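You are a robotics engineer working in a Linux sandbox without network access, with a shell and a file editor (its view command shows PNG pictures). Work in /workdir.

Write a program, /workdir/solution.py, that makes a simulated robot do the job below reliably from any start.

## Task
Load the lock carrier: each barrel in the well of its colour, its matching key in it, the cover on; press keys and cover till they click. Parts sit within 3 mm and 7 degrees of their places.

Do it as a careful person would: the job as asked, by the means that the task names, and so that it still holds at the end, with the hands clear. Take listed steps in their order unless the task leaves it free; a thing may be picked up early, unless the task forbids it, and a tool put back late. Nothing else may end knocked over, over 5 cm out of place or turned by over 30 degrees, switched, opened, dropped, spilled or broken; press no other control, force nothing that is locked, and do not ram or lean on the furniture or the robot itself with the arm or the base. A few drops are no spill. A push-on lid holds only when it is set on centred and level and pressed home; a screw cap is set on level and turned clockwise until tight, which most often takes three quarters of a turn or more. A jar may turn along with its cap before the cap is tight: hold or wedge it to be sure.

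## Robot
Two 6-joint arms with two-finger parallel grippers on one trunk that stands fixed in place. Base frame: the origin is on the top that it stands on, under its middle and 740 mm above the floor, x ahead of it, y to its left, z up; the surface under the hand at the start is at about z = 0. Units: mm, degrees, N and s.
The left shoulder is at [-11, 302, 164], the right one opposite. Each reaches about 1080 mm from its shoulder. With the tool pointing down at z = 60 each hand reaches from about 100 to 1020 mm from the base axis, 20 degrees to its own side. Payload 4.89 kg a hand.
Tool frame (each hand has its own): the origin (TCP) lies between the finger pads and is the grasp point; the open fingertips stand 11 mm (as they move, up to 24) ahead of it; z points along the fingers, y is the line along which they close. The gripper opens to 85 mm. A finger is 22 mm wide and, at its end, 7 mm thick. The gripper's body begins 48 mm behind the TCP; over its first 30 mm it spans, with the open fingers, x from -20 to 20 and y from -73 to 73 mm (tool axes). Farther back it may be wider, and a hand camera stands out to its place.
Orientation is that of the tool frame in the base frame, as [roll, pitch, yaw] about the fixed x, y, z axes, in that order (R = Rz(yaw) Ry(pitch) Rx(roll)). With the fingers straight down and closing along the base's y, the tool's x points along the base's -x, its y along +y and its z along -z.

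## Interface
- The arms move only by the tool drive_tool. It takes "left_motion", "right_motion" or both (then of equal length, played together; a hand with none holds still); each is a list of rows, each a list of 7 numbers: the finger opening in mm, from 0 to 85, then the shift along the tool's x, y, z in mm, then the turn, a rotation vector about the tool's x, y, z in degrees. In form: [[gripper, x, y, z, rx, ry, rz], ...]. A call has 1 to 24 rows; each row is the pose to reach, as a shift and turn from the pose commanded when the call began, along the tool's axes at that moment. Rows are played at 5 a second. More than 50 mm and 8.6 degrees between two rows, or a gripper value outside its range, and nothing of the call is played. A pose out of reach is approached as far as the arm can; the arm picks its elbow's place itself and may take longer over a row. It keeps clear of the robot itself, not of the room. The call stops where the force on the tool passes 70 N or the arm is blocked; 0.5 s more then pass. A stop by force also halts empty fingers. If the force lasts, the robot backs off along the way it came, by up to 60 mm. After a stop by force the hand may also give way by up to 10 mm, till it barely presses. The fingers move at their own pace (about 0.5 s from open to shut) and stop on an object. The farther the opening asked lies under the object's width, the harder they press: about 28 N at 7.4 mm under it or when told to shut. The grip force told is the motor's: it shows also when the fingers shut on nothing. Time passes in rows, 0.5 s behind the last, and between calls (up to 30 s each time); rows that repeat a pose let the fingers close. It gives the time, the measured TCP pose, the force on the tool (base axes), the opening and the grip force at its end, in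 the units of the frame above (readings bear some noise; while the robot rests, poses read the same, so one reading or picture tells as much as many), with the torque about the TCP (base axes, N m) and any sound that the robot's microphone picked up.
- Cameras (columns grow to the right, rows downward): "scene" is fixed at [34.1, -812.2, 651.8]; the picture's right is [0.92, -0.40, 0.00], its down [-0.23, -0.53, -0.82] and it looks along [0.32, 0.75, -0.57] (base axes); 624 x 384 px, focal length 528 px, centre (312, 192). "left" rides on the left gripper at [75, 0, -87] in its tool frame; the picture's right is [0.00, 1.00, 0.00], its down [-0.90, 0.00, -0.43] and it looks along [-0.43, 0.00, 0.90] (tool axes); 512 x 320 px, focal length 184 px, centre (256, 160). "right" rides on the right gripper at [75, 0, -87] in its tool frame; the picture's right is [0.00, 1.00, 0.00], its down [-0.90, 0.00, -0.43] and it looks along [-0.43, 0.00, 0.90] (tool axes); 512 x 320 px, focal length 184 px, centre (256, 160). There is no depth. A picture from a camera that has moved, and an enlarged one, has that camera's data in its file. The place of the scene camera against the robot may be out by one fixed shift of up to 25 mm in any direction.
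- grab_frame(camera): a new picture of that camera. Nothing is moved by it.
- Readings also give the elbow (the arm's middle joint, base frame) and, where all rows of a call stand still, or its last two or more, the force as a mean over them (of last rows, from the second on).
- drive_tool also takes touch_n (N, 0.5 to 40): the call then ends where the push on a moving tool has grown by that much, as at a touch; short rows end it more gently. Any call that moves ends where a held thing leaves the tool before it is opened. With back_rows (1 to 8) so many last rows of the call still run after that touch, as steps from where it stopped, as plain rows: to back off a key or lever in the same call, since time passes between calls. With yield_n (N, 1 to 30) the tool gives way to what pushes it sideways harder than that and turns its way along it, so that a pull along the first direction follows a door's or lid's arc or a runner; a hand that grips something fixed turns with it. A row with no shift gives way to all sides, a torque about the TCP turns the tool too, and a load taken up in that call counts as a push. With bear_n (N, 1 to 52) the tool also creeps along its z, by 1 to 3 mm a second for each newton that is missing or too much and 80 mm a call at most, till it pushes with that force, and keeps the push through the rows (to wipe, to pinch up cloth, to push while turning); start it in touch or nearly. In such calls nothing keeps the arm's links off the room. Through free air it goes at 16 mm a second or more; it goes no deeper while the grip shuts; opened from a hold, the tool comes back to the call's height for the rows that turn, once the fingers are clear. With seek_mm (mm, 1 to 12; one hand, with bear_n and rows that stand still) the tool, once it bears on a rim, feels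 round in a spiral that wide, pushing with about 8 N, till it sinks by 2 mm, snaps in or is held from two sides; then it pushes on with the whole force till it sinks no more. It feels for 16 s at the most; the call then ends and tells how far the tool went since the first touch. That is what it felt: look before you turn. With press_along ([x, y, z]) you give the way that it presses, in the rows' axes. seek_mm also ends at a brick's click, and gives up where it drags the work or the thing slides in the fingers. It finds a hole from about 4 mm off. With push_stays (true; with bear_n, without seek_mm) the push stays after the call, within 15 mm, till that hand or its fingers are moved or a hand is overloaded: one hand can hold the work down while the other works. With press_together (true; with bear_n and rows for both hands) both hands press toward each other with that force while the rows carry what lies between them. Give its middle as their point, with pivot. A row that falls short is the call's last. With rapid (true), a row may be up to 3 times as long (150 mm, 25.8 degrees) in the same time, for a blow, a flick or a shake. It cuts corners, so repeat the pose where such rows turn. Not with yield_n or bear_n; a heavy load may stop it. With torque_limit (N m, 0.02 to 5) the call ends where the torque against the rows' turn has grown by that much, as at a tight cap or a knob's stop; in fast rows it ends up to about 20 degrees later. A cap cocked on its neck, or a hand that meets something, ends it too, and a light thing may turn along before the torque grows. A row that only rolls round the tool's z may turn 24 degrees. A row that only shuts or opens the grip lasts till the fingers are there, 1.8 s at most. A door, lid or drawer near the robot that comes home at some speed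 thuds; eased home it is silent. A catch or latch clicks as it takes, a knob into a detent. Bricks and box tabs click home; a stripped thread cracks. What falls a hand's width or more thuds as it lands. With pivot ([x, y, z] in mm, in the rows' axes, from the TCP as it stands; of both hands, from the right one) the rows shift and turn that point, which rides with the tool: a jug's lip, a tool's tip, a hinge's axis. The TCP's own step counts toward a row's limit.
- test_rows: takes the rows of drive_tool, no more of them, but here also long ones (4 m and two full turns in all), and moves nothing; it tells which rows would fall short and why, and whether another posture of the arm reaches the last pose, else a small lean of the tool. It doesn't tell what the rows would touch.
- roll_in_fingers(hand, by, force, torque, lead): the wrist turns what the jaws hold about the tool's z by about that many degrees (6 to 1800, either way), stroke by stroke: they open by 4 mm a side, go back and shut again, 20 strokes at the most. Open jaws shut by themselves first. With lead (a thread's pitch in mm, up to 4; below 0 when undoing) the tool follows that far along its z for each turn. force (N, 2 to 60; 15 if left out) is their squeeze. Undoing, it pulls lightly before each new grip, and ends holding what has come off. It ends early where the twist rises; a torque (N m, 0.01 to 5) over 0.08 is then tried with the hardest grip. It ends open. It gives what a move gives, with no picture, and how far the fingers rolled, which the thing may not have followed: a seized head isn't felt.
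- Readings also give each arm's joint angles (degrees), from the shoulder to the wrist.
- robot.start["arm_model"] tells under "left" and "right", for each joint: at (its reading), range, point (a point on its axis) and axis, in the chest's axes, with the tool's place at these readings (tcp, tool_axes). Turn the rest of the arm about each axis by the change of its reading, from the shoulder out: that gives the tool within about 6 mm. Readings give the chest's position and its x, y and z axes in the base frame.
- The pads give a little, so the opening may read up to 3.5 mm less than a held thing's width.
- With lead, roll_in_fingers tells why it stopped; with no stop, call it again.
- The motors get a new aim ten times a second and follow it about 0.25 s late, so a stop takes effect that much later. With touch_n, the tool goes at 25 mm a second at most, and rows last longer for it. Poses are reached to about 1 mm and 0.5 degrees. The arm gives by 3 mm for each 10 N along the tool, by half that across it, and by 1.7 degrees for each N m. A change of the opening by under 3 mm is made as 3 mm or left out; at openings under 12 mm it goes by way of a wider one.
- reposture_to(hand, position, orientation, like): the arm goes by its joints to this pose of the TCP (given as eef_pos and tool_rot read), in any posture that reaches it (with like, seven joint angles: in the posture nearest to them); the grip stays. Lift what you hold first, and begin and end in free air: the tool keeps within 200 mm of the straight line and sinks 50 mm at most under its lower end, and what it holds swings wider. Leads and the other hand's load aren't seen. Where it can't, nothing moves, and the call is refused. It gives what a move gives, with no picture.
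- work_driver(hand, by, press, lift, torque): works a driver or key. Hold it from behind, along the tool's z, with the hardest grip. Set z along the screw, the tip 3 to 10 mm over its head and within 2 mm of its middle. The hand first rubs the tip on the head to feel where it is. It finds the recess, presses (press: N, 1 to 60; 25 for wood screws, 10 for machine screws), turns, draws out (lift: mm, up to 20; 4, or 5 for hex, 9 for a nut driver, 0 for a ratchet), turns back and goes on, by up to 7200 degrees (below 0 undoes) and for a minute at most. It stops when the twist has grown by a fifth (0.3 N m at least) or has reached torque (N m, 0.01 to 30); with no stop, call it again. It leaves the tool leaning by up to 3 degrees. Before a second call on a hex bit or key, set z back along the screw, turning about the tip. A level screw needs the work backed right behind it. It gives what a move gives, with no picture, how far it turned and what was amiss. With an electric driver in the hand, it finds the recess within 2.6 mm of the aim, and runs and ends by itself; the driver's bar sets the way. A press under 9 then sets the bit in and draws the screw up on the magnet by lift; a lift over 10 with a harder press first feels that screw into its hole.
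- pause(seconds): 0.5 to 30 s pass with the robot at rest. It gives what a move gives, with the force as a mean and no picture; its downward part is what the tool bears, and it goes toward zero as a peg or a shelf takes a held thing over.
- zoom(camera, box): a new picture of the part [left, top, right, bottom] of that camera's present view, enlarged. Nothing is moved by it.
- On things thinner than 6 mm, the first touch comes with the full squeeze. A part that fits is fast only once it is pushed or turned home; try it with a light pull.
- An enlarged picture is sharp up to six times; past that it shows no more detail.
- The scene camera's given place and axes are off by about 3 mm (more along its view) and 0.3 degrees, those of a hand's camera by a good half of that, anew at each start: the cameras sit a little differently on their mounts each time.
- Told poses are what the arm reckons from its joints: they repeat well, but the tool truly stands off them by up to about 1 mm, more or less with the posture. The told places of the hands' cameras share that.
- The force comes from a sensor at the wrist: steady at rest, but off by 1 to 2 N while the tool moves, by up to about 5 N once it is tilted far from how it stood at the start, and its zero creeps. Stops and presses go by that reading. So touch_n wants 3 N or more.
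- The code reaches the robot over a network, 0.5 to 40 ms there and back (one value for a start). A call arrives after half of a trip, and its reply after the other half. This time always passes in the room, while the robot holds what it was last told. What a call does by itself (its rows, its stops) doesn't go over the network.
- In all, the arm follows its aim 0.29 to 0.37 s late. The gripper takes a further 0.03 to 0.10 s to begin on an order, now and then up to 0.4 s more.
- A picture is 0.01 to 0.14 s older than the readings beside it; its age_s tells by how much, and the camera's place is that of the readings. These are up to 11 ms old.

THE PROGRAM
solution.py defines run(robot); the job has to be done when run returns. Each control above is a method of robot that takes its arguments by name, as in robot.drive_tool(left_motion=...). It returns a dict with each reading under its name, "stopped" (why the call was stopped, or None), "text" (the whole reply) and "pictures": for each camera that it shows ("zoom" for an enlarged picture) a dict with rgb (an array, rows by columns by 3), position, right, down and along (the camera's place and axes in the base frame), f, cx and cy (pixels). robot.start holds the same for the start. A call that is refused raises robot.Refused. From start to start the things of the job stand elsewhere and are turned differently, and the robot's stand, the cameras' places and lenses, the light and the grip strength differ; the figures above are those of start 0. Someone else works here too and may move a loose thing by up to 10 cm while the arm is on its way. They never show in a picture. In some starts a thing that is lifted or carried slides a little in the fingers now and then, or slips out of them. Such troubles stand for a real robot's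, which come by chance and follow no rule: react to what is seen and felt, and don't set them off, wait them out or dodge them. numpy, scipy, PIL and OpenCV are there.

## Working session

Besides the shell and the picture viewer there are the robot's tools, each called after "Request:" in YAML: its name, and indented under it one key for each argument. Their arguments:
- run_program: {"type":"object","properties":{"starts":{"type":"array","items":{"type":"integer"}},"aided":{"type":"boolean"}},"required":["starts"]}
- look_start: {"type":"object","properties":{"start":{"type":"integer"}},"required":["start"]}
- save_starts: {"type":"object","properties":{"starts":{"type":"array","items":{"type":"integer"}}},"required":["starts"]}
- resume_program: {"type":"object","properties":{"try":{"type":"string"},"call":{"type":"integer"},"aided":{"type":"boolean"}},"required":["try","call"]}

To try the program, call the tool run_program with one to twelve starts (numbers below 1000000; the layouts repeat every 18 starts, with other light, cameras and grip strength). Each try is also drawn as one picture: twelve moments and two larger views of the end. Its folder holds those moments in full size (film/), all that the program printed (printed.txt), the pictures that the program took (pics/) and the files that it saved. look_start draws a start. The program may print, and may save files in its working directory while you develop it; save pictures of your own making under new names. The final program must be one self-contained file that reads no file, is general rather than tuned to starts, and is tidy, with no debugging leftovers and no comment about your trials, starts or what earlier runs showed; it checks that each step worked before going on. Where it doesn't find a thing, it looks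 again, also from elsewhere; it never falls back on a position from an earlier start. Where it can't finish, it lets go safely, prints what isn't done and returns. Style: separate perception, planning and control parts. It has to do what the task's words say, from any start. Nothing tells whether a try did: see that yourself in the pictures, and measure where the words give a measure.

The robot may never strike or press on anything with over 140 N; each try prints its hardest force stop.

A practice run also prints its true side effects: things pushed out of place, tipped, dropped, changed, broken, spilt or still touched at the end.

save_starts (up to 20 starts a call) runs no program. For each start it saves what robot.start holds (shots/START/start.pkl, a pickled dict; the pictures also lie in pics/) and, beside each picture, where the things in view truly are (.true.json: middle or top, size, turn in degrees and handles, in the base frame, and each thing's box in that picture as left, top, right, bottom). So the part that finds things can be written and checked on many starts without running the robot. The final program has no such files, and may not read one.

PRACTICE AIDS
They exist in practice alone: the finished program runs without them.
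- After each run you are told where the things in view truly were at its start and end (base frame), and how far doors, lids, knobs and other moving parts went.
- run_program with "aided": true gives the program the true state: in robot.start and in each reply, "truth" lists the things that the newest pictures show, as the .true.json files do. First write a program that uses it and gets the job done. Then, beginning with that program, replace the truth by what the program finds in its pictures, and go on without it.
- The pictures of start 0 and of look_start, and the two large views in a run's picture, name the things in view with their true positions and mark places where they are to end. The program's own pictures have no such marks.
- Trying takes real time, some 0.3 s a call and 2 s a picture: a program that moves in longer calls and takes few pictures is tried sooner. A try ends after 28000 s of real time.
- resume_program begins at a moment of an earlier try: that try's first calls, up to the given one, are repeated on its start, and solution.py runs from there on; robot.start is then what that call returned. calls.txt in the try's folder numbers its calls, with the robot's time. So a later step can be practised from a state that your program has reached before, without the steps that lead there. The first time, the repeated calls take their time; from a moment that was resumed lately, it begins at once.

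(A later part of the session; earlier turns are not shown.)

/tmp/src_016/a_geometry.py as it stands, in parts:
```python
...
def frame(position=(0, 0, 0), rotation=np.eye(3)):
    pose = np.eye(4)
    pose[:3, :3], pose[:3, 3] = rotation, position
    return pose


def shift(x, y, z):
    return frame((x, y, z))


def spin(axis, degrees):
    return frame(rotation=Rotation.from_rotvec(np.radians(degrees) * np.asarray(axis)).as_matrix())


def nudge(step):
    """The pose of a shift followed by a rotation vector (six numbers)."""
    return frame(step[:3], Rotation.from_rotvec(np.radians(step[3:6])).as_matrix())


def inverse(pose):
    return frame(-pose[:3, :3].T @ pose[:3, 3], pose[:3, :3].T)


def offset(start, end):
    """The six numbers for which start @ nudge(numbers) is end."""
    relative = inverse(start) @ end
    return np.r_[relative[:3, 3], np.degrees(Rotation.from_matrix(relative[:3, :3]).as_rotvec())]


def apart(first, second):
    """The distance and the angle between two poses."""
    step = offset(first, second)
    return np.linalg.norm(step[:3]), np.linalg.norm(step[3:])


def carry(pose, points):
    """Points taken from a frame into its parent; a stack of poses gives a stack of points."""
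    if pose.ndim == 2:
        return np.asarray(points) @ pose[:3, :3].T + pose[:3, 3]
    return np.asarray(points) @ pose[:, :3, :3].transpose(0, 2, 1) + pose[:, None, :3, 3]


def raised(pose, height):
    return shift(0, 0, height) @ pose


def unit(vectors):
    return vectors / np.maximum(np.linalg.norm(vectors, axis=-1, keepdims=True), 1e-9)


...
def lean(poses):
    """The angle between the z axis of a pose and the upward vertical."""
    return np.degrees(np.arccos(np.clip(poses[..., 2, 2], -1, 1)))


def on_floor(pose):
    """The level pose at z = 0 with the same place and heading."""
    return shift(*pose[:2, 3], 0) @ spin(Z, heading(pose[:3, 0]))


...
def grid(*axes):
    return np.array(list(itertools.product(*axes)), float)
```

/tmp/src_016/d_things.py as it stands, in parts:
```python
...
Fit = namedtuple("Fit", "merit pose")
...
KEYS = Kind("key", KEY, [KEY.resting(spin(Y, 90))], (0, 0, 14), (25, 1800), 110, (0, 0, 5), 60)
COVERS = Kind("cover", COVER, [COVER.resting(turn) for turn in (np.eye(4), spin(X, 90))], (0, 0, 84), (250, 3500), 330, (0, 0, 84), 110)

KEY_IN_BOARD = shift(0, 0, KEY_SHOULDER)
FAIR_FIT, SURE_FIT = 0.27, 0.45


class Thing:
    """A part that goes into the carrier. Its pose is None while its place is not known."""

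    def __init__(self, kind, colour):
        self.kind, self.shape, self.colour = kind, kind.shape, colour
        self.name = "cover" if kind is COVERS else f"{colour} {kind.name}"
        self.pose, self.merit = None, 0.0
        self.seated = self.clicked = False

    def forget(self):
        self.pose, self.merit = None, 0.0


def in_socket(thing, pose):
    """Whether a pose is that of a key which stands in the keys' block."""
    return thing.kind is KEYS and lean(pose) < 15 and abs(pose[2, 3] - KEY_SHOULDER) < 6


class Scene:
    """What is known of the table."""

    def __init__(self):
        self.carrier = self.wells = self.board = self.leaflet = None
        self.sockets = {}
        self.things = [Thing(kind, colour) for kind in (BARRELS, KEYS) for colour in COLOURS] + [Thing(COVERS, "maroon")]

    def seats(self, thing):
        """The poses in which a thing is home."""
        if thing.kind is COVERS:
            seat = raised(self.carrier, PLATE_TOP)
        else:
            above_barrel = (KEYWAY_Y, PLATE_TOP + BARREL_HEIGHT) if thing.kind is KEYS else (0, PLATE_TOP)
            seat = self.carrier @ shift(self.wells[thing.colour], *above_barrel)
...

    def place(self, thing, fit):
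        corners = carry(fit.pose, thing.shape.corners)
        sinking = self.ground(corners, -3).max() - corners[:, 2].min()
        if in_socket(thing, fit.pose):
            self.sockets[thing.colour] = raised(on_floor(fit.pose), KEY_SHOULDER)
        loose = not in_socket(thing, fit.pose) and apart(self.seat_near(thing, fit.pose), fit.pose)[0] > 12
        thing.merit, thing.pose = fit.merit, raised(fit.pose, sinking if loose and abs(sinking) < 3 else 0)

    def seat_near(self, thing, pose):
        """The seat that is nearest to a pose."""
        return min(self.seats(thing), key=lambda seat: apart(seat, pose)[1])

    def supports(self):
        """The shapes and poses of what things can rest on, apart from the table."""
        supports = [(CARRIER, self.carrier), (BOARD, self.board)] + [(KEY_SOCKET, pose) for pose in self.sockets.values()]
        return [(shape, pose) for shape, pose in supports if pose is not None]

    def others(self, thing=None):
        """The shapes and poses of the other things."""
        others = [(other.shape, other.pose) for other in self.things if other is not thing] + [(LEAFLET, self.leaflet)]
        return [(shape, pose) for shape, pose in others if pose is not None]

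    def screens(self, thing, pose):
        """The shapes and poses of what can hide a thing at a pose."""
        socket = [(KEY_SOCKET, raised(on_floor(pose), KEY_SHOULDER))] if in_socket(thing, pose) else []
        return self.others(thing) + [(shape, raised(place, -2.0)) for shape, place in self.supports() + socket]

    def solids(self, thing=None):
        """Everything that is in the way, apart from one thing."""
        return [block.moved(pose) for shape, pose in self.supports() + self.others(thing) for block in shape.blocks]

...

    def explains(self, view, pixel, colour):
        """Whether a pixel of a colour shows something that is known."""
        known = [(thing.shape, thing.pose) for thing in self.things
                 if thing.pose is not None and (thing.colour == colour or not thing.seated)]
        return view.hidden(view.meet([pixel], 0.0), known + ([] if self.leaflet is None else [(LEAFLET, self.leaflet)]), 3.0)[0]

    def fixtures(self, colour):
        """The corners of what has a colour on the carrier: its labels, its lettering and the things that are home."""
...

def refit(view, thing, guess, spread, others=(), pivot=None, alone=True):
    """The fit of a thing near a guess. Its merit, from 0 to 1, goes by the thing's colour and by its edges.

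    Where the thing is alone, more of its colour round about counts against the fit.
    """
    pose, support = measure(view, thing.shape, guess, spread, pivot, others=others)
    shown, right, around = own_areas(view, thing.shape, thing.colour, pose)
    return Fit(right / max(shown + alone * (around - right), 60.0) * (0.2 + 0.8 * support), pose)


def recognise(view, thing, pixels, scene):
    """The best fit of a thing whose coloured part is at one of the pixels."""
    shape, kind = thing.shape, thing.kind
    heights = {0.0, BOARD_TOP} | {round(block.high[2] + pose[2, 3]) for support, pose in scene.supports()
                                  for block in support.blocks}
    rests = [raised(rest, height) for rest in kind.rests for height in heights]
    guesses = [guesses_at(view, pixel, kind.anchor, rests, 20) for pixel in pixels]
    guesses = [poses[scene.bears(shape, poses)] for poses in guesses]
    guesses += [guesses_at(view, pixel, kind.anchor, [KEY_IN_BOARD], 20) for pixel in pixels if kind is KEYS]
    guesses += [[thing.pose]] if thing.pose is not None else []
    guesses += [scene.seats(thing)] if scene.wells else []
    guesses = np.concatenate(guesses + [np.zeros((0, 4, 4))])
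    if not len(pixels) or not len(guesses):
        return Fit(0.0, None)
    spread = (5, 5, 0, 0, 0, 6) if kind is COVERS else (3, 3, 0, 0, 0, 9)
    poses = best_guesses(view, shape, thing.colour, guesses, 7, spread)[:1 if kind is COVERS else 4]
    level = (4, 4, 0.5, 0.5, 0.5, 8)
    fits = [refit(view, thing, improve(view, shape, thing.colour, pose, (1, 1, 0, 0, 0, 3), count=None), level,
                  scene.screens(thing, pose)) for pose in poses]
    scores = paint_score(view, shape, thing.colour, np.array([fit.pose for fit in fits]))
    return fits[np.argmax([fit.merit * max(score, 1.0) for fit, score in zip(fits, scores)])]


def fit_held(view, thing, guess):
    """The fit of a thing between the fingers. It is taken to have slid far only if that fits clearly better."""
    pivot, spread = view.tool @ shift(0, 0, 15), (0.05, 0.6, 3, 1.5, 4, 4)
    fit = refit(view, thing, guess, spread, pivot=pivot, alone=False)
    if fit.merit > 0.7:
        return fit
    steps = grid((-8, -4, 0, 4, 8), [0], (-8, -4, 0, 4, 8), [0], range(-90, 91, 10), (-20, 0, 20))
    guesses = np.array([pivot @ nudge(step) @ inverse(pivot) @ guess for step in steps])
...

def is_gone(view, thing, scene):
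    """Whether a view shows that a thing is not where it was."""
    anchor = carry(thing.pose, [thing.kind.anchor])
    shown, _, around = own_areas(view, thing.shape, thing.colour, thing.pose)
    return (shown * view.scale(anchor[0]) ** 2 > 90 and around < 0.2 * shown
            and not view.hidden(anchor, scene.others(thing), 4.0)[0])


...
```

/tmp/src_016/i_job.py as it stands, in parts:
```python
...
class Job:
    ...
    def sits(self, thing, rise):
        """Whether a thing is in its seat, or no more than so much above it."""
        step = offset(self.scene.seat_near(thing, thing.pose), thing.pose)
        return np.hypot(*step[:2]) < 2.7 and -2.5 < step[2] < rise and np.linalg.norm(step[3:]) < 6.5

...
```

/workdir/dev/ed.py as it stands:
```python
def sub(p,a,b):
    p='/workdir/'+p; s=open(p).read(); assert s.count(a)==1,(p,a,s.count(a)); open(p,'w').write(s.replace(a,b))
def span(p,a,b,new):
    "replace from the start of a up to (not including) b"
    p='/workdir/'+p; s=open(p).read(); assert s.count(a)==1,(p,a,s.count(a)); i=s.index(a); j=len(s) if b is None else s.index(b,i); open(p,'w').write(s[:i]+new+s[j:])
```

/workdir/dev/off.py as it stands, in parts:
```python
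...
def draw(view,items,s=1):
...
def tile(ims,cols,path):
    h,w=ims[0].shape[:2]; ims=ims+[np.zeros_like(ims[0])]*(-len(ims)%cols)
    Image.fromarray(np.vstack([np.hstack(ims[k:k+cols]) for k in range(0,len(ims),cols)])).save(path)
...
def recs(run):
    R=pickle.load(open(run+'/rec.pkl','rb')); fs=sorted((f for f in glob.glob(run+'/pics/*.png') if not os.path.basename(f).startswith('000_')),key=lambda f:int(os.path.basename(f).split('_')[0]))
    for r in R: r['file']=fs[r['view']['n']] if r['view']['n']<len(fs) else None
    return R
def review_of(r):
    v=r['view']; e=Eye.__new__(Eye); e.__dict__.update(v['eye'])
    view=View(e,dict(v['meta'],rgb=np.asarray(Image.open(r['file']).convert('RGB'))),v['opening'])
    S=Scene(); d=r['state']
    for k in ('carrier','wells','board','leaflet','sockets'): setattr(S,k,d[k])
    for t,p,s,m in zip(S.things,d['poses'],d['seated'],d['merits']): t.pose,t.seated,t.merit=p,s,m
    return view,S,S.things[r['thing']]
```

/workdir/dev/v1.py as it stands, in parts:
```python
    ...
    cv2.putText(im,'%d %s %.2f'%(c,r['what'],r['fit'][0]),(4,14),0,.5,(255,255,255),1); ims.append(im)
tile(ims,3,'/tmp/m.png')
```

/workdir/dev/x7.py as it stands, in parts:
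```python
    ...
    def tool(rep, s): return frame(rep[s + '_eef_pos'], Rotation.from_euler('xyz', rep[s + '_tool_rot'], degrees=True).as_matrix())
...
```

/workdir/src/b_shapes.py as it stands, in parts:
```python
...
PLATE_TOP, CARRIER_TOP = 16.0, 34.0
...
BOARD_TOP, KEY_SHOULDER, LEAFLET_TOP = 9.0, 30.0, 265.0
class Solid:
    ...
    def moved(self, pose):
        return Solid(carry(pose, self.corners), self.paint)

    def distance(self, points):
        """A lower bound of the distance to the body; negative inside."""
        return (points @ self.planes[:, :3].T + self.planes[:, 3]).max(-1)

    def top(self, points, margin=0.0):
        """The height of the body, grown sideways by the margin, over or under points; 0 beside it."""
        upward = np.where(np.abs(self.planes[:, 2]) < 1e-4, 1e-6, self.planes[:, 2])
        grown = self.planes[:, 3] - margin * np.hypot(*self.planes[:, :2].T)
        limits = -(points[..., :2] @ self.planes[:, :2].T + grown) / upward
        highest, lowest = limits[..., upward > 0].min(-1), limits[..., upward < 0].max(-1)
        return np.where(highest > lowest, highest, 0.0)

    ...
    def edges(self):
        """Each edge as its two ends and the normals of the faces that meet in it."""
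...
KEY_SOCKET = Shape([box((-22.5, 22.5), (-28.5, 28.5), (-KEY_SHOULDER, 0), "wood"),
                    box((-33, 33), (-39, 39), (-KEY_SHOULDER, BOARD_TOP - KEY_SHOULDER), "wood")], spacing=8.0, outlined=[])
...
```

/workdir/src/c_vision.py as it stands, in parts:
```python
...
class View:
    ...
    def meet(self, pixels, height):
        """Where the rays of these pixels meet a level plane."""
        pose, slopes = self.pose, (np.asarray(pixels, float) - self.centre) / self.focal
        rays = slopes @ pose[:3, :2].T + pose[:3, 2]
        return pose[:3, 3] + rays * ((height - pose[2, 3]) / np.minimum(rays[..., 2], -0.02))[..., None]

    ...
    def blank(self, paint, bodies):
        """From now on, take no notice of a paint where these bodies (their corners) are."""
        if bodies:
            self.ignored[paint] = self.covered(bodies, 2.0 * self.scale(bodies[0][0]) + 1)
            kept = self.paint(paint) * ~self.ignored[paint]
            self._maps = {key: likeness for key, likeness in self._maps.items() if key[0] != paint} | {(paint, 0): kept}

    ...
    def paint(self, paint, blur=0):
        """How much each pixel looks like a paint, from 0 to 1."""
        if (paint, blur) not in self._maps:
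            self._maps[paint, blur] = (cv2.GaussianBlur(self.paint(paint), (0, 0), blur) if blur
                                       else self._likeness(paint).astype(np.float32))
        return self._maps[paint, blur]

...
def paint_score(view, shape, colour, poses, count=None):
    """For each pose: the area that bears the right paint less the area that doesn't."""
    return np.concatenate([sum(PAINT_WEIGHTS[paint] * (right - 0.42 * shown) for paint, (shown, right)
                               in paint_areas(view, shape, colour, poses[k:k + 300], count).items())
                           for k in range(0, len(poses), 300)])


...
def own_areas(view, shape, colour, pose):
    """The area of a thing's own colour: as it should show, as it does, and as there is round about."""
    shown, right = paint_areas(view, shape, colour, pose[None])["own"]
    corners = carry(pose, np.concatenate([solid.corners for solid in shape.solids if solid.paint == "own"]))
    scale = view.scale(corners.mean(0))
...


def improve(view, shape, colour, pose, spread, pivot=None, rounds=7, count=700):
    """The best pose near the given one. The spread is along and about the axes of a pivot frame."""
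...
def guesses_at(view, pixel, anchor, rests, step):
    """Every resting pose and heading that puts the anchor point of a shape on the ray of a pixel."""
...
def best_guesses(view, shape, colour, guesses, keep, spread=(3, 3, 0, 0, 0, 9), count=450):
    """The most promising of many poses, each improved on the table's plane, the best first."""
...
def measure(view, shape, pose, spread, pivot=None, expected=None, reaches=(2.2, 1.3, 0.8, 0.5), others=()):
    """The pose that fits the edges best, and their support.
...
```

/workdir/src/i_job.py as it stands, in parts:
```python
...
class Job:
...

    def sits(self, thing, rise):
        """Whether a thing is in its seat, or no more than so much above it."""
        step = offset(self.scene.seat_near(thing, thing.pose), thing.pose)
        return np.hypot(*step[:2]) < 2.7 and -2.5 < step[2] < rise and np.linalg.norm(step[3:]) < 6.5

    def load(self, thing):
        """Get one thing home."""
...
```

```bash
cd /workdir; python - <<'E'
exec(open('/workdir/dev/ed.py').read())
p='src/d_things.py'
span(p,'KEY_IN_BOARD = shift','class Thing:','''KEY_IN_BOARD = shift(0, 0, KEY_SHOULDER)
ANY_TURNS = np.array([frame(rotation=turn) for turn in Rotation.random(2000, random_state=0).as_matrix()])
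FAIR_FIT, SURE_FIT, FINE_FIT = 0.27, 0.45, 0.7
# How high over its seat a thing can be and yet have entered it.
ENTERED = 11.0

# How far off a first guess is likely to be, along and about the axes of the base, the seat or the tool.
RESTING_SPREAD = (4, 4, 0.15, 0.2, 0.2, 8)
TUMBLED_SPREAD = (2, 2, 0.7, 6, 6, 6)
SEATED_SPREAD = (0.7, 0.7, 1.5, 0.5, 0.5, 2)
HELD_SPREAD = (0.3, 0.4, 0.4, 0.4, 0.5, 1.5)
SLID_SPREAD = (0.5, 0.4, 2, 0.5, 3, 3)


''')
span(p,'def in_socket(','class Scene:','''def in_socket(thing, pose):
    """Whether a pose is that of a key which stands in the keys' block."""
    return thing.kind is KEYS and lean(pose) < 3 and abs(pose[2, 3] - KEY_SHOULDER) < 1.5


def blocks_of(things):
    return [block.moved(pose) for shape, pose in things for block in shape.blocks]


def surface(solids, points, margin=0.0):
    """The height of the table, or of solids on it that are grown by a margin, under points."""
    heights, slack = np.zeros(points.shape[:-1]), 1.5 * abs(margin)
    for solid in solids:
        near = ((points[..., :2] > solid.low[:2] - slack) & (points[..., :2] < solid.high[:2] + slack)).all(-1)
        heights[near] = np.maximum(heights[near], solid.top(points[near], margin))
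    return heights


''')
span(p,'    def place(self','    def seat_near','''    def place(self, thing, fit):
        thing.merit, thing.pose = fit
        if in_socket(thing, fit.pose):
            self._note_socket(thing, raised(on_floor(fit.pose), KEY_SHOULDER))

    def _note_socket(self, key, socket):
        """Keep a key's socket. If that was surely elsewhere before, the whole block has been moved."""
        before = self.sockets.get(key.colour)
        if before is not None and key.merit > SURE_FIT:
            socket = min(socket, socket @ spin(Z, 180), key=lambda option: apart(option, before)[1])
            if 8 < apart(socket, before)[0] < 130:
                self.sockets = {colour: socket @ inverse(before) @ pose for colour, pose in self.sockets.items()}
                for other in self.things:
                    if other is not key and other.pose is not None and in_socket(other, other.pose):
                        other.pose = socket @ inverse(before) @ other.pose
        if key.merit > SURE_FIT or before is None:
            self.sockets[key.colour] = socket

''')
sub(p,'''    def supports(self):''','''    def sits(self, thing, rise):
        """Whether a thing is in its seat, or no more than so much above it."""
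        step = offset(self.seat_near(thing, thing.pose), thing.pose)
        return np.hypot(*step[:2]) < 3 and -3 < step[2] < rise and np.linalg.norm(step[3:]) < 7

    def supports(self):''')
span(p,'        return [block.moved(pose) for shape, pose in self.supports() + self.others','    def explains','''        return blocks_of(self.supports() + self.others(thing))

    def ground(self, points, margin=0.0):
        """The height of the table or of the supports, grown by a margin, under points."""
        return surface(blocks_of(self.supports()), points, margin).round()

    def bears(self, shape, poses):
        """Which poses have their foot on the surface that is there, give or take some mm sideways."""
        points = carry(poses, shape.probes)
        feet = points[..., 2].min(1)
        unsure = (self.board is None) & (np.abs(feet - BOARD_TOP) < 1)
        return unsure | np.any([np.abs(self.ground(points, margin).max(1) - feet) < 2.5 for margin in (-14, -4, 4)], axis=0)

    def admits(self, thing, pose):
        """Whether a thing can be at a pose without reaching into what it rests on or beside."""
        solids = blocks_of([support for support in self.supports() if support[0] is not KEY_SOCKET or not in_socket(thing, pose)])
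        return all(solid.distance(carry(pose, thing.shape.probes)).min() > -2.5 for solid in solids)

''')
span(p,'def refit(','def is_gone','''def refit(view, thing, guess, spread, others=(), pivot=None, alone=True):
    """The fit of a thing near a guess. Its merit, from 0 to 1, goes by the thing's colour and by its edges.

    Where the thing is alone, more of its colour round about counts against the fit.
    """
    pose, support = measure(view, thing.shape, guess, spread, pivot, others=others)
    shown, right, around = own_areas(view, thing.shape, thing.colour, pose)
    return Fit(right / max(shown + alone * max(around - right, 0), 60.0) * (0.2 + 0.8 * support), pose)


def best_fit(view, thing, fits):
    """The fit that is good in itself and explains much of the picture."""
    if not fits:
        return Fit(0.0, None)
    scores = paint_score(view, thing.shape, thing.colour, np.array([fit.pose for fit in fits]))
    return fits[np.argmax([fit.merit * max(score, 1.0) for fit, score in zip(fits, scores)])]


def fit_resting(view, thing, pixels, scene):
    """The best fit of a thing that rests on level ground with its coloured part at one of the pixels."""
    shape, kind = thing.shape, thing.kind
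    rests = [raised(rest, height) for rest in kind.rests for height in (0, BOARD_TOP, PLATE_TOP, KEY_SHOULDER, CARRIER_TOP)]
    guesses = np.concatenate([guesses_at(view, pixel, kind.anchor, rests, 20) for pixel in pixels])
    guesses = [guesses[scene.bears(shape, guesses)]]
    guesses += [guesses_at(view, pixel, kind.anchor, [KEY_IN_BOARD], 20) for pixel in pixels if kind is KEYS]
    guesses = np.concatenate(guesses)
    spread = (6, 6, 0, 0, 0, 6) if kind is COVERS else (3, 3, 0, 0, 0, 9)
    poses = best_guesses(view, shape, thing.colour, guesses, 7, spread)[:2 if kind is COVERS else 4] if len(guesses) else []
    fits = [refit(view, thing, improve(view, shape, thing.colour, pose, (1, 1, 0, 0, 0, 3), count=None), RESTING_SPREAD,
                  scene.screens(thing, pose)) for pose in poses]
    return best_fit(view, thing, [fit for fit in fits if scene.admits(thing, fit.pose)])


def settle(view, thing, poses, solids):
    """Poses slid along their lines of sight till they touch what is under them."""
    poses, anchors = poses.copy(), carry(poses, [thing.kind.anchor])[:, 0]
    rays = unit(view.position - anchors)
    for share in (1.0, 0.7, 0.5, 0.0):
        points = carry(poses, thing.shape.probes)
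        sunk = (surface(solids, points, -1.0) - points[..., 2]).max(1, keepdims=True)
        poses[:, :3, 3] += sunk * (share * rays / np.maximum(rays[:, 2:], 0.3) if share else Z)
    return poses


def fit_tumbled(view, thing, pixels, scene):
    """The best fit of a thing that lies anyhow, as after a fall, with its coloured part at the first pixel."""
    shape, colour, solids = thing.shape, thing.colour, scene.solids(thing)
    guesses = ANY_TURNS.copy()
    guesses[:, :3, 3] = view.meet(pixels[0], 30.0) - carry(guesses, [thing.kind.anchor])[:, 0]
    poses = best_guesses(view, shape, colour, settle(view, thing, guesses, solids), 6, (2, 2, 0, 9, 9, 9))[:4]
    poses = [improve(view, shape, colour, pose, (1, 1, 0, 4, 4, 4), count=1500) for pose in settle(view, thing, poses, solids)]
    return best_fit(view, thing, [refit(view, thing, pose, TUMBLED_SPREAD, scene.screens(thing, pose))
                                  for pose in settle(view, thing, np.array(poses), solids)])


def recognise(view, thing, pixels, scene):
    """The best fit of a thing whose coloured part is at one of the pixels. Level rests go first."""
    if not pixels:
        return Fit(0.0, None)
    resting = fit_resting(view, thing, pixels, scene)
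    if resting.merit > FINE_FIT:
        return resting
    merit, pose = fit_tumbled(view, thing, pixels, scene)
    return Fit(merit - 0.1, pose) if merit - 0.1 > resting.merit else resting


def fit_seated(view, thing, scene):
    """The best fit of a thing in its seat, be it home or not."""
    seat = scene.seats(thing)[0]
    fits = [refit(view, thing, raised(seat, rise), SEATED_SPREAD, scene.screens(thing, seat), seat, False) for rise in (0, 4.5, 9)]
    return max(fits, key=lambda fit: fit.merit - 0.01 * abs(fit.pose[2, 3] - seat[2, 3]))


def fit_held(view, thing, held):
    """The fit of a thing between the fingers, and whether it has slid from where it was held.

    It is taken to have slid down or swung between the pads only if that fits clearly better.
    """
    guess, pivot = view.tool @ held, view.tool @ shift(0, 0, 15)
    still = refit(view, thing, guess, HELD_SPREAD, pivot=pivot)
    if still.merit > FINE_FIT:
        return still, False
    down = unit(-view.tool[2, :3] * (1, 0, 1))
    steps = [np.r_[far * down + aside * np.cross(Y, down), 0, swing, twist] for far, aside, swing, twist
             in grid((0, 3, 6, 9, 12), (-3, 0, 3), range(-90, 91, 6), (-15, 0, 15))]
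    guesses = np.array([pivot @ nudge(step) @ inverse(pivot) @ guess for step in steps])
    likely = np.exp(-(np.array(steps) ** 2 / np.array([40, 1, 40, 1, 300, 80]) ** 2).sum(1))
    best = np.argsort(-paint_score(view, thing.shape, thing.colour, guesses, 700) * likely)[:6]
    slid = best_fit(view, thing, [refit(view, thing, guesses[k], SLID_SPREAD, pivot=pivot) for k in best])
    return (slid, True) if slid.merit > 1.15 * still.merit + 0.06 else (still, False)


''')
E
cat > dev/t9.py <<'E'
# in-hand fits on recorded views: as is, and with made-up slides
exec(open('/workdir/dev/off.py').read())
rng=np.random.default_rng(0)
for run in sys.argv[1:]:
    first={}
    R=recs(run); prev=None
    for r in R:
        if r['what']!='fit_held': prev=None; continue
        view,S,t=review_of(r)
        if prev is None: prev=inverse(view.tool)@r['arg']
        if t.kind is KEYS and r['true'] and abs(r['true']['tilt'])<5: pass
        view.blank(t.colour,S.fixtures(t.colour))
        t0=time.time(); f,slid=fit_held(view,t,prev); dt=time.time()-t0
        pv=shift(0,0,15); d=lambda a,b: offset(pv,(a@inverse(b))@pv).round(1).tolist()
        e=(carry(f.pose,t.shape.middle)-r['true']['centre']).round(1).tolist() if r['true'] else None
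        down=unit(-view.tool[2,:3]*(1,0,1)); st=np.r_[down*rng.uniform(0,7),0,rng.choice([0,1])*rng.uniform(-25,25),0]
        H=inverse(view.tool)@f.pose; g=pv@inverse(nudge(st))@inverse(pv)@H
        f2,s2=fit_held(view,t,g)
        print(r['view']['call'],t.name,'%.2f'%f.merit,slid,d(H,prev),'err',e,'| slide',st[[0,2,4]].round().tolist(),'%.2f'%f2.merit,s2,np.array(d(inverse(view.tool)@f2.pose,H))[[0,2,4,5]].tolist(),flush=True)
E
export OMP_NUM_THREADS=1; python dev/t9.py runs/016_start3 > /tmp/a.txt & python dev/t9.py runs/016_start10 > /tmp/b.txt; wait; cat /tmp/a.txt; awk 'NR%2==0' /tmp/b.txt
```

```text
66 red barrel 0.67 False [-0.2, -0.5, -0.1, 0.1, -0.1, -0.8] err [-0.1, -0.4, -0.0] | slide [0.0, 4.0, -23.0] 0.67 True [-0.6, 0.8, 0.3, 0.1]
69 red barrel 0.63 False [-0.1, -0.5, -0.1, 0.1, -0.0, -0.8] err [-0.9, -0.1, 0.4] | slide [-0.0, 0.0, 0.0] 0.62 False [-0.0, -0.0, -0.1, 0.0]
90 blue barrel 0.55 False [-0.6, -0.7, -0.5, 0.0, -0.2, 0.5] err [-0.9, 0.6, 0.9] | slide [0.0, 6.0, 11.0] 0.71 True [-1.8, 2.1, 0.1, -0.4]
93 blue barrel 0.54 False [-0.6, -0.6, -0.6, -0.1, -0.1, 0.1] err [-0.4, -0.0, 0.4] | slide [-0.0, 4.0, 22.0] 0.63 True [-2.3, 2.6, 0.5, -0.3]
116 green barrel 0.68 False [-0.0, -0.2, 0.1, -0.1, -0.2, -0.3] err [-0.2, -1.0, 0.4] | slide [0.0, 6.0, 18.0] 0.71 True [-0.2, 0.3, -0.0, -0.1]
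119 green barrel 0.72 False [0.0, -0.2, 0.1, -0.1, -0.1, 0.0] err [-0.3, -0.8, -0.5] | slide [-0.0, 0.0, 0.0] 0.72 False [0.1, -0.1, -0.1, -0.1]
140 yellow barrel 0.50 False [0.2, 0.5, 0.3, -0.1, -0.0, -0.5] err [-0.9, -0.7, -0.6] | slide [0.0, 1.0, 0.0] 0.43 False [0.4, -0.7, -0.1, -0.1]
143 yellow barrel 0.45 False [0.2, 0.5, 0.3, -0.1, -0.0, -0.5] err [-0.9, -0.5, -0.3] | slide [0.0, 2.0, -4.0] 0.48 True [-0.3, 0.6, 0.3, -0.1]
165 purple barrel 0.55 False [0.4, 0.1, 0.5, 0.0, 0.0, -0.6] err [-0.2, -0.5, -0.8] | slide [-0.0, 0.0, 0.0] 0.65 False [0.2, 0.1, 0.0, -0.2]
168 purple barrel 0.59 False [0.5, 0.1, 0.5, 0.0, -0.0, -0.6] err [0.7, 0.1, -1.0] | slide [0.0, 5.0, 0.0] 0.64 True [0.4, -0.3, -0.5, -0.2]
187 white barrel 0.71 False [-0.2, -0.2, -0.2, -0.1, -0.1, -0.1] err [-0.8, -0.6, -0.1] | slide [0.0, 3.0, 0.0] 0.72 True [-0.2, 0.2, 0.0, -0.1]
190 white barrel 0.69 False [-0.2, -0.1, -0.1, -0.1, -0.1, 0.1] err [-0.8, -0.8, -1.0] | slide [-0.0, 5.0, 8.0] 0.69 True [-0.5, 0.6, 0.4, -0.1]
210 red key 0.58 False [0.1, 0.1, 0.1, -0.3, 0.3, 0.2] err [0.0, -1.1, -0.7] | slide [0.0, 5.0, -18.0] 0.64 True [-2.6, 2.7, 4.4, -0.2]
213 red key 0.50 False [0.1, 0.1, 0.0, -0.3, 0.3, 0.5] err [-0.6, -0.6, -0.4] | slide [0.0, 5.0, 0.0] 0.59 True [-2.5, 2.6, 4.3, -1.3]
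234 red key 0.27 False [0.2, -0.0, 0.2, 0.0, -0.2, 0.4] err [-1.0, -0.7, 1.5] | slide [1.0, 2.0, 0.0] 0.16 False [-0.4, -1.8, -0.0, 0.3]
236 red key 0.32 False [0.2, 0.0, 0.2, 0.0, -0.2, 0.3] err [-1.2, -0.1, 1.1] | slide [2.0, 6.0, -0.0] 0.32 True [-2.8, 6.2, 10.0, -0.5]
269 red key 0.63 False [0.6, 0.3, 0.6, -0.1, 0.6, 0.9] err [-0.0, -0.0, 0.0] | slide [3.0, 3.0, 0.0] 0.68 True [-3.4, 0.2, 11.3, -0.1]
275 red key 0.65 False [0.6, 0.3, 0.6, -0.1, 0.6, 0.8] err [-0.2, -0.3, 0.2] | slide [2.0, 2.0, -0.0] 0.71 True [0.4, -0.5, 0.0, -0.1]
278 red key 0.63 False [0.6, 0.3, 0.6, -0.1, 0.6, 0.8] err [0.2, -0.3, 0.9] | slide [4.0, 4.0, 0.0] 0.66 True [-0.8, -0.1, 3.1, -0.1]
281 red key 0.66 False [0.6, 0.3, 0.6, -0.1, 0.6, 0.9] err [-0.8, -1.2, 0.6] | slide [0.0, 0.0, 0.0] 0.69 False [-0.1, 0.0, 0.4, 0.0]
303 blue key 0.56 False [0.0, -0.4, -0.0, -0.1, 0.3, 0.6] err [-0.3, -1.6, -1.0] | slide [-0.0, 6.0, 0.0] 0.63 True [-3.4, 3.3, 6.0, -1.2]
306 blue key 0.53 False [0.0, -0.4, -0.0, -0.1, 0.3, 0.4] err [-0.2, -1.1, -1.1] | slide [0.0, 0.0, -0.0] 0.71 False [0.1, -0.3, 0.4, 0.2]
327 green key 0.32 False [-0.0, -0.9, -0.1, 0.1, 0.1, -1.5] err [0.8, -0.6, 0.3] | slide [-0.0, 1.0, 15.0] 0.35 False [0.5, -0.9, -14.8, 0.0]
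330 green key 0.35 True [-0.8, -0.0, 10.9, 0.1, -18.6, -14.7] err [3.0, 2.0, -10.5] | slide [-0.0, 2.0, -0.0] 0.25 False [0.6, -1.4, 0.1, 0.0]
540 yellow key 0.61 False [-0.0, 0.2, -0.1, -0.2, 0.2, 0.0] err [0.2, -1.4, -1.2] | slide [-0.0, 3.0, -20.0] 0.67 True [-2.8, 2.4, 6.0, -0.3]
543 yellow key 0.58 False [-0.0, 0.2, -0.1, -0.2, 0.2, -0.0] err [0.3, -1.1, -0.9] | slide [0.0, 4.0, -0.0] 0.65 True [-2.4, 2.0, 4.8, -1.4]
546 yellow key 0.65 False [-0.0, 0.2, -0.0, -0.2, 0.2, -0.0] err [0.2, -1.9, -1.0] | slide [0.0, 5.0, 22.0] 0.67 True [-2.7, 2.2, 6.1, -0.6]
575 purple key 0.56 True [-8.5, 0.3, 7.9, 0.0, -10.8, 14.3] err [0.6, 4.0, -12.2] | slide [-1.0, 2.0, -0.0] 0.59 False [1.4, -2.0, 0.2, -0.7]
578 purple key 0.57 True [-8.5, 0.5, 7.9, -0.1, -11.3, 13.4] err [0.2, 4.2, -11.8] | slide [-2.0, 4.0, -3.0] 0.52 False [2.1, -3.9, 2.7, -1.0]
581 purple key 0.10 True [-8.7, 0.4, 7.9, 0.3, -3.4, 11.7] err [-0.1, 2.1, -12.4] | slide [-4.0, 6.0, -0.0] 0.07 False [3.8, -5.3, 0.0, -0.7]
584 purple key 0.00 False [-0.2, -0.1, -0.3, 0.0, 0.1, -0.2] err [0.0, -2.1, -0.6] | slide [-2.0, 2.0, 25.0] 0.00 False [2.7, -1.4, -24.7, 0.6]
605 white key 0.58 False [0.2, -0.2, 0.1, 0.0, 0.5, 0.2] err [-0.2, -0.9, -0.4] | slide [0.0, 7.0, -2.0] 0.57 True [-3.8, 3.7, 6.9, -0.1]
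608 white key 0.54 False [0.2, -0.2, 0.1, -0.0, 0.3, 0.5] err [0.1, -0.6, -0.6] | slide [0.0, 5.0, 0.0] 0.63 True [-3.5, 3.3, 6.7, -0.1]
631 cover 0.70 False [0.4, -0.3, 0.9, -0.0, -0.1, 0.1] err [-0.7, 0.4, 0.3] | slide [4.0, 4.0, -0.0] 0.64 True [-0.9, -0.3, -41.9, -0.2]
633 cover 0.64 False [0.3, -0.3, 0.9, -0.0, -0.1, 0.1] err [-0.3, 0.0, 0.3] | slide [4.0, 4.0, 22.0] 0.65 True [-0.8, 1.0, -2.8, 0.2]
651 cover 0.39 False [-0.0, -0.3, 0.1, -0.0, 0.1, 0.0] err [-0.9, -0.6, 0.4] | slide [0.0, 1.0, 11.0] 0.34 False [0.3, -0.9, -11.4, -1.2]
654 cover 0.41 False [-0.0, -0.4, 0.1, -0.1, 0.3, -0.5] err [-0.7, -0.5, -0.1] | slide [0.0, 6.0, -24.0] 0.33 True [3.6, 6.3, -25.8, 0.2]
676 cover 0.41 False [0.1, -0.1, 0.1, -0.1, -0.1, -0.1] err [0.3, -1.3, -1.1] | slide [0.0, 6.0, 24.0] 0.30 False [3.2, -5.2, -24.2, -0.6]
679 cover 0.42 False [0.2, -0.3, -0.0, 0.0, -0.2, -0.6] err [-0.3, -0.9, -1.0] | slide [-0.0, 7.0, 0.0] 0.46 True [-0.2, 0.7, -1.2, -0.1]
682 cover 0.38 False [0.2, -0.3, 0.0, -0.0, -0.2, -0.7] err [-0.6, -0.5, -0.1] | slide [0.0, 6.0, 0.0] 0.39 True [0.1, -0.0, -0.2, 0.0]
685 cover 0.38 False [0.1, -0.2, -0.0, 0.1, 0.0, -0.7] err [0.3, -1.3, -0.5] | slide [0.0, 3.0, 0.0] 0.39 True [-4.2, -3.3, 12.4, 0.6]
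63 red barrel 0.65 False [-0.2, 0.2, -0.3, 0.1, -0.0, 0.8] err [-0.7, -0.6, 0.3] | slide [0.0, 0.0, 0.0] 0.69 False [0.0, -0.1, -0.0, 0.1]
87 blue barrel 0.65 False [-0.0, 0.6, -0.1, -0.0, -0.0, -0.4] err [-0.5, 0.1, 0.5] | slide [0.0, 4.0, 22.0] 0.67 True [0.3, -0.4, -0.3, -0.1]
109 green barrel 0.62 False [-0.2, -0.5, -0.4, 0.1, 0.0, -0.1] err [-0.5, 0.1, -0.2] | slide [0.0, 0.0, 0.0] 0.63 False [0.1, -0.2, 0.0, 0.1]
131 yellow barrel 0.59 False [-0.2, -0.1, -0.4, 0.1, 0.1, -0.1] err [-0.3, -0.1, 0.0] | slide [0.0, 2.0, -4.0] 0.61 True [0.2, -0.3, -0.1, 0.1]
154 purple barrel 0.67 False [-0.3, -0.1, -0.4, 0.1, -0.2, 0.3] err [-0.5, -0.0, -0.1] | slide [0.0, 5.0, 0.0] 0.68 True [0.0, -0.1, -0.2, -0.1]
176 white barrel 0.65 False [-0.2, 0.5, -0.3, -0.0, 0.0, 0.2] err [-1.0, -0.4, -0.2] | slide [0.0, 5.0, 8.0] 0.69 True [0.2, -0.3, -0.1, 0.1]
198 red key 0.58 False [0.2, 0.5, 0.1, -0.1, 0.4, -0.3] err [-1.3, -0.2, -0.9] | slide [0.0, 5.0, 0.0] 0.63 True [-3.1, 2.8, 6.3, -0.3]
237 blue key 0.79 False [0.0, 0.1, -0.1, -0.0, 0.4, 0.1] err [0.4, 0.6, -0.6] | slide [0.0, 7.0, -0.0] 0.71 True [-2.6, 2.4, 5.5, 0.5]
260 green key 0.05 False [-0.1, 0.0, -0.1, 0.0, -0.0, 0.0] err [-0.2, -0.0, -1.5] | slide [-1.0, 2.0, -0.0] 0.04 False [1.2, -2.1, -0.0, 0.4]
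284 yellow key 0.64 False [0.1, -0.1, -0.0, -0.0, 0.4, 0.5] err [0.9, -0.0, -0.6] | slide [0.0, 1.0, 0.0] 0.65 False [0.2, -0.5, 0.3, 0.2]
311 purple key 0.30 True [-6.6, 0.5, 6.4, 0.2, -3.0, 11.1] err [2.5, 0.3, -8.7] | slide [-0.0, 0.0, -0.0] 0.29 False [0.2, -0.3, 0.0, -0.3]
317 purple key 0.00 False [-0.2, -0.2, -0.4, -0.0, 0.1, 0.2] err [-1.0, 0.3, 0.2] | slide [-1.0, 1.0, -0.0] 0.06 True [1.0, -2.2, -10.6, 14.1]
```

```bash
cd /workdir; cat > dev/v2.py <<'E'
exec(open('/workdir/dev/off.py').read())
ims=[]; cache={}
for a in sys.argv[1:]:
    run,c=a.split(':'); R=cache.setdefault(run,None) or recs('runs/'+run); cache[run]=R
    i=[k for k,r in enumerate(R) if r['view']['call']==int(c)][-1]; r=R[i]; j=i
    while R[j-1]['what']=='fit_held': j-=1
    held=inverse(review_of(R[j])[0].tool)@R[j]['arg'] if run<'017' else r['arg']
    view,S,t=review_of(r); view.blank(t.colour,S.fixtures(t.colour))
    f=refit(view,t,view.tool@held,HELD_SPREAD,pivot=view.tool@shift(0,0,15))
    im=draw(view,[(t.shape,f.pose)]); p=view.paint(t.colour)
    sm=np.dstack([p*255]*3).astype('u1'); 
    if t.colour in view.ignored: sm[view.ignored[t.colour]]=(0,0,120)
    im[:107,:171]=cv2.resize(sm,(171,107))
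    cv2.putText(im,'%s %.2f %s sup %.2f'%(c,f.merit,np.round(own_areas(view,t.shape,t.colour,f.pose)),measure(view,t.shape,f.pose,HELD_SPREAD)[1]),(4,314),0,.5,(0,255,255),1); ims.append(im)
tile(ims,3,'/tmp/m.png')
E
python dev/v2.py 016_start3:{540,234,575,584,651,143} 016_start10:{260,311,237}
```

```text
(no output)
```

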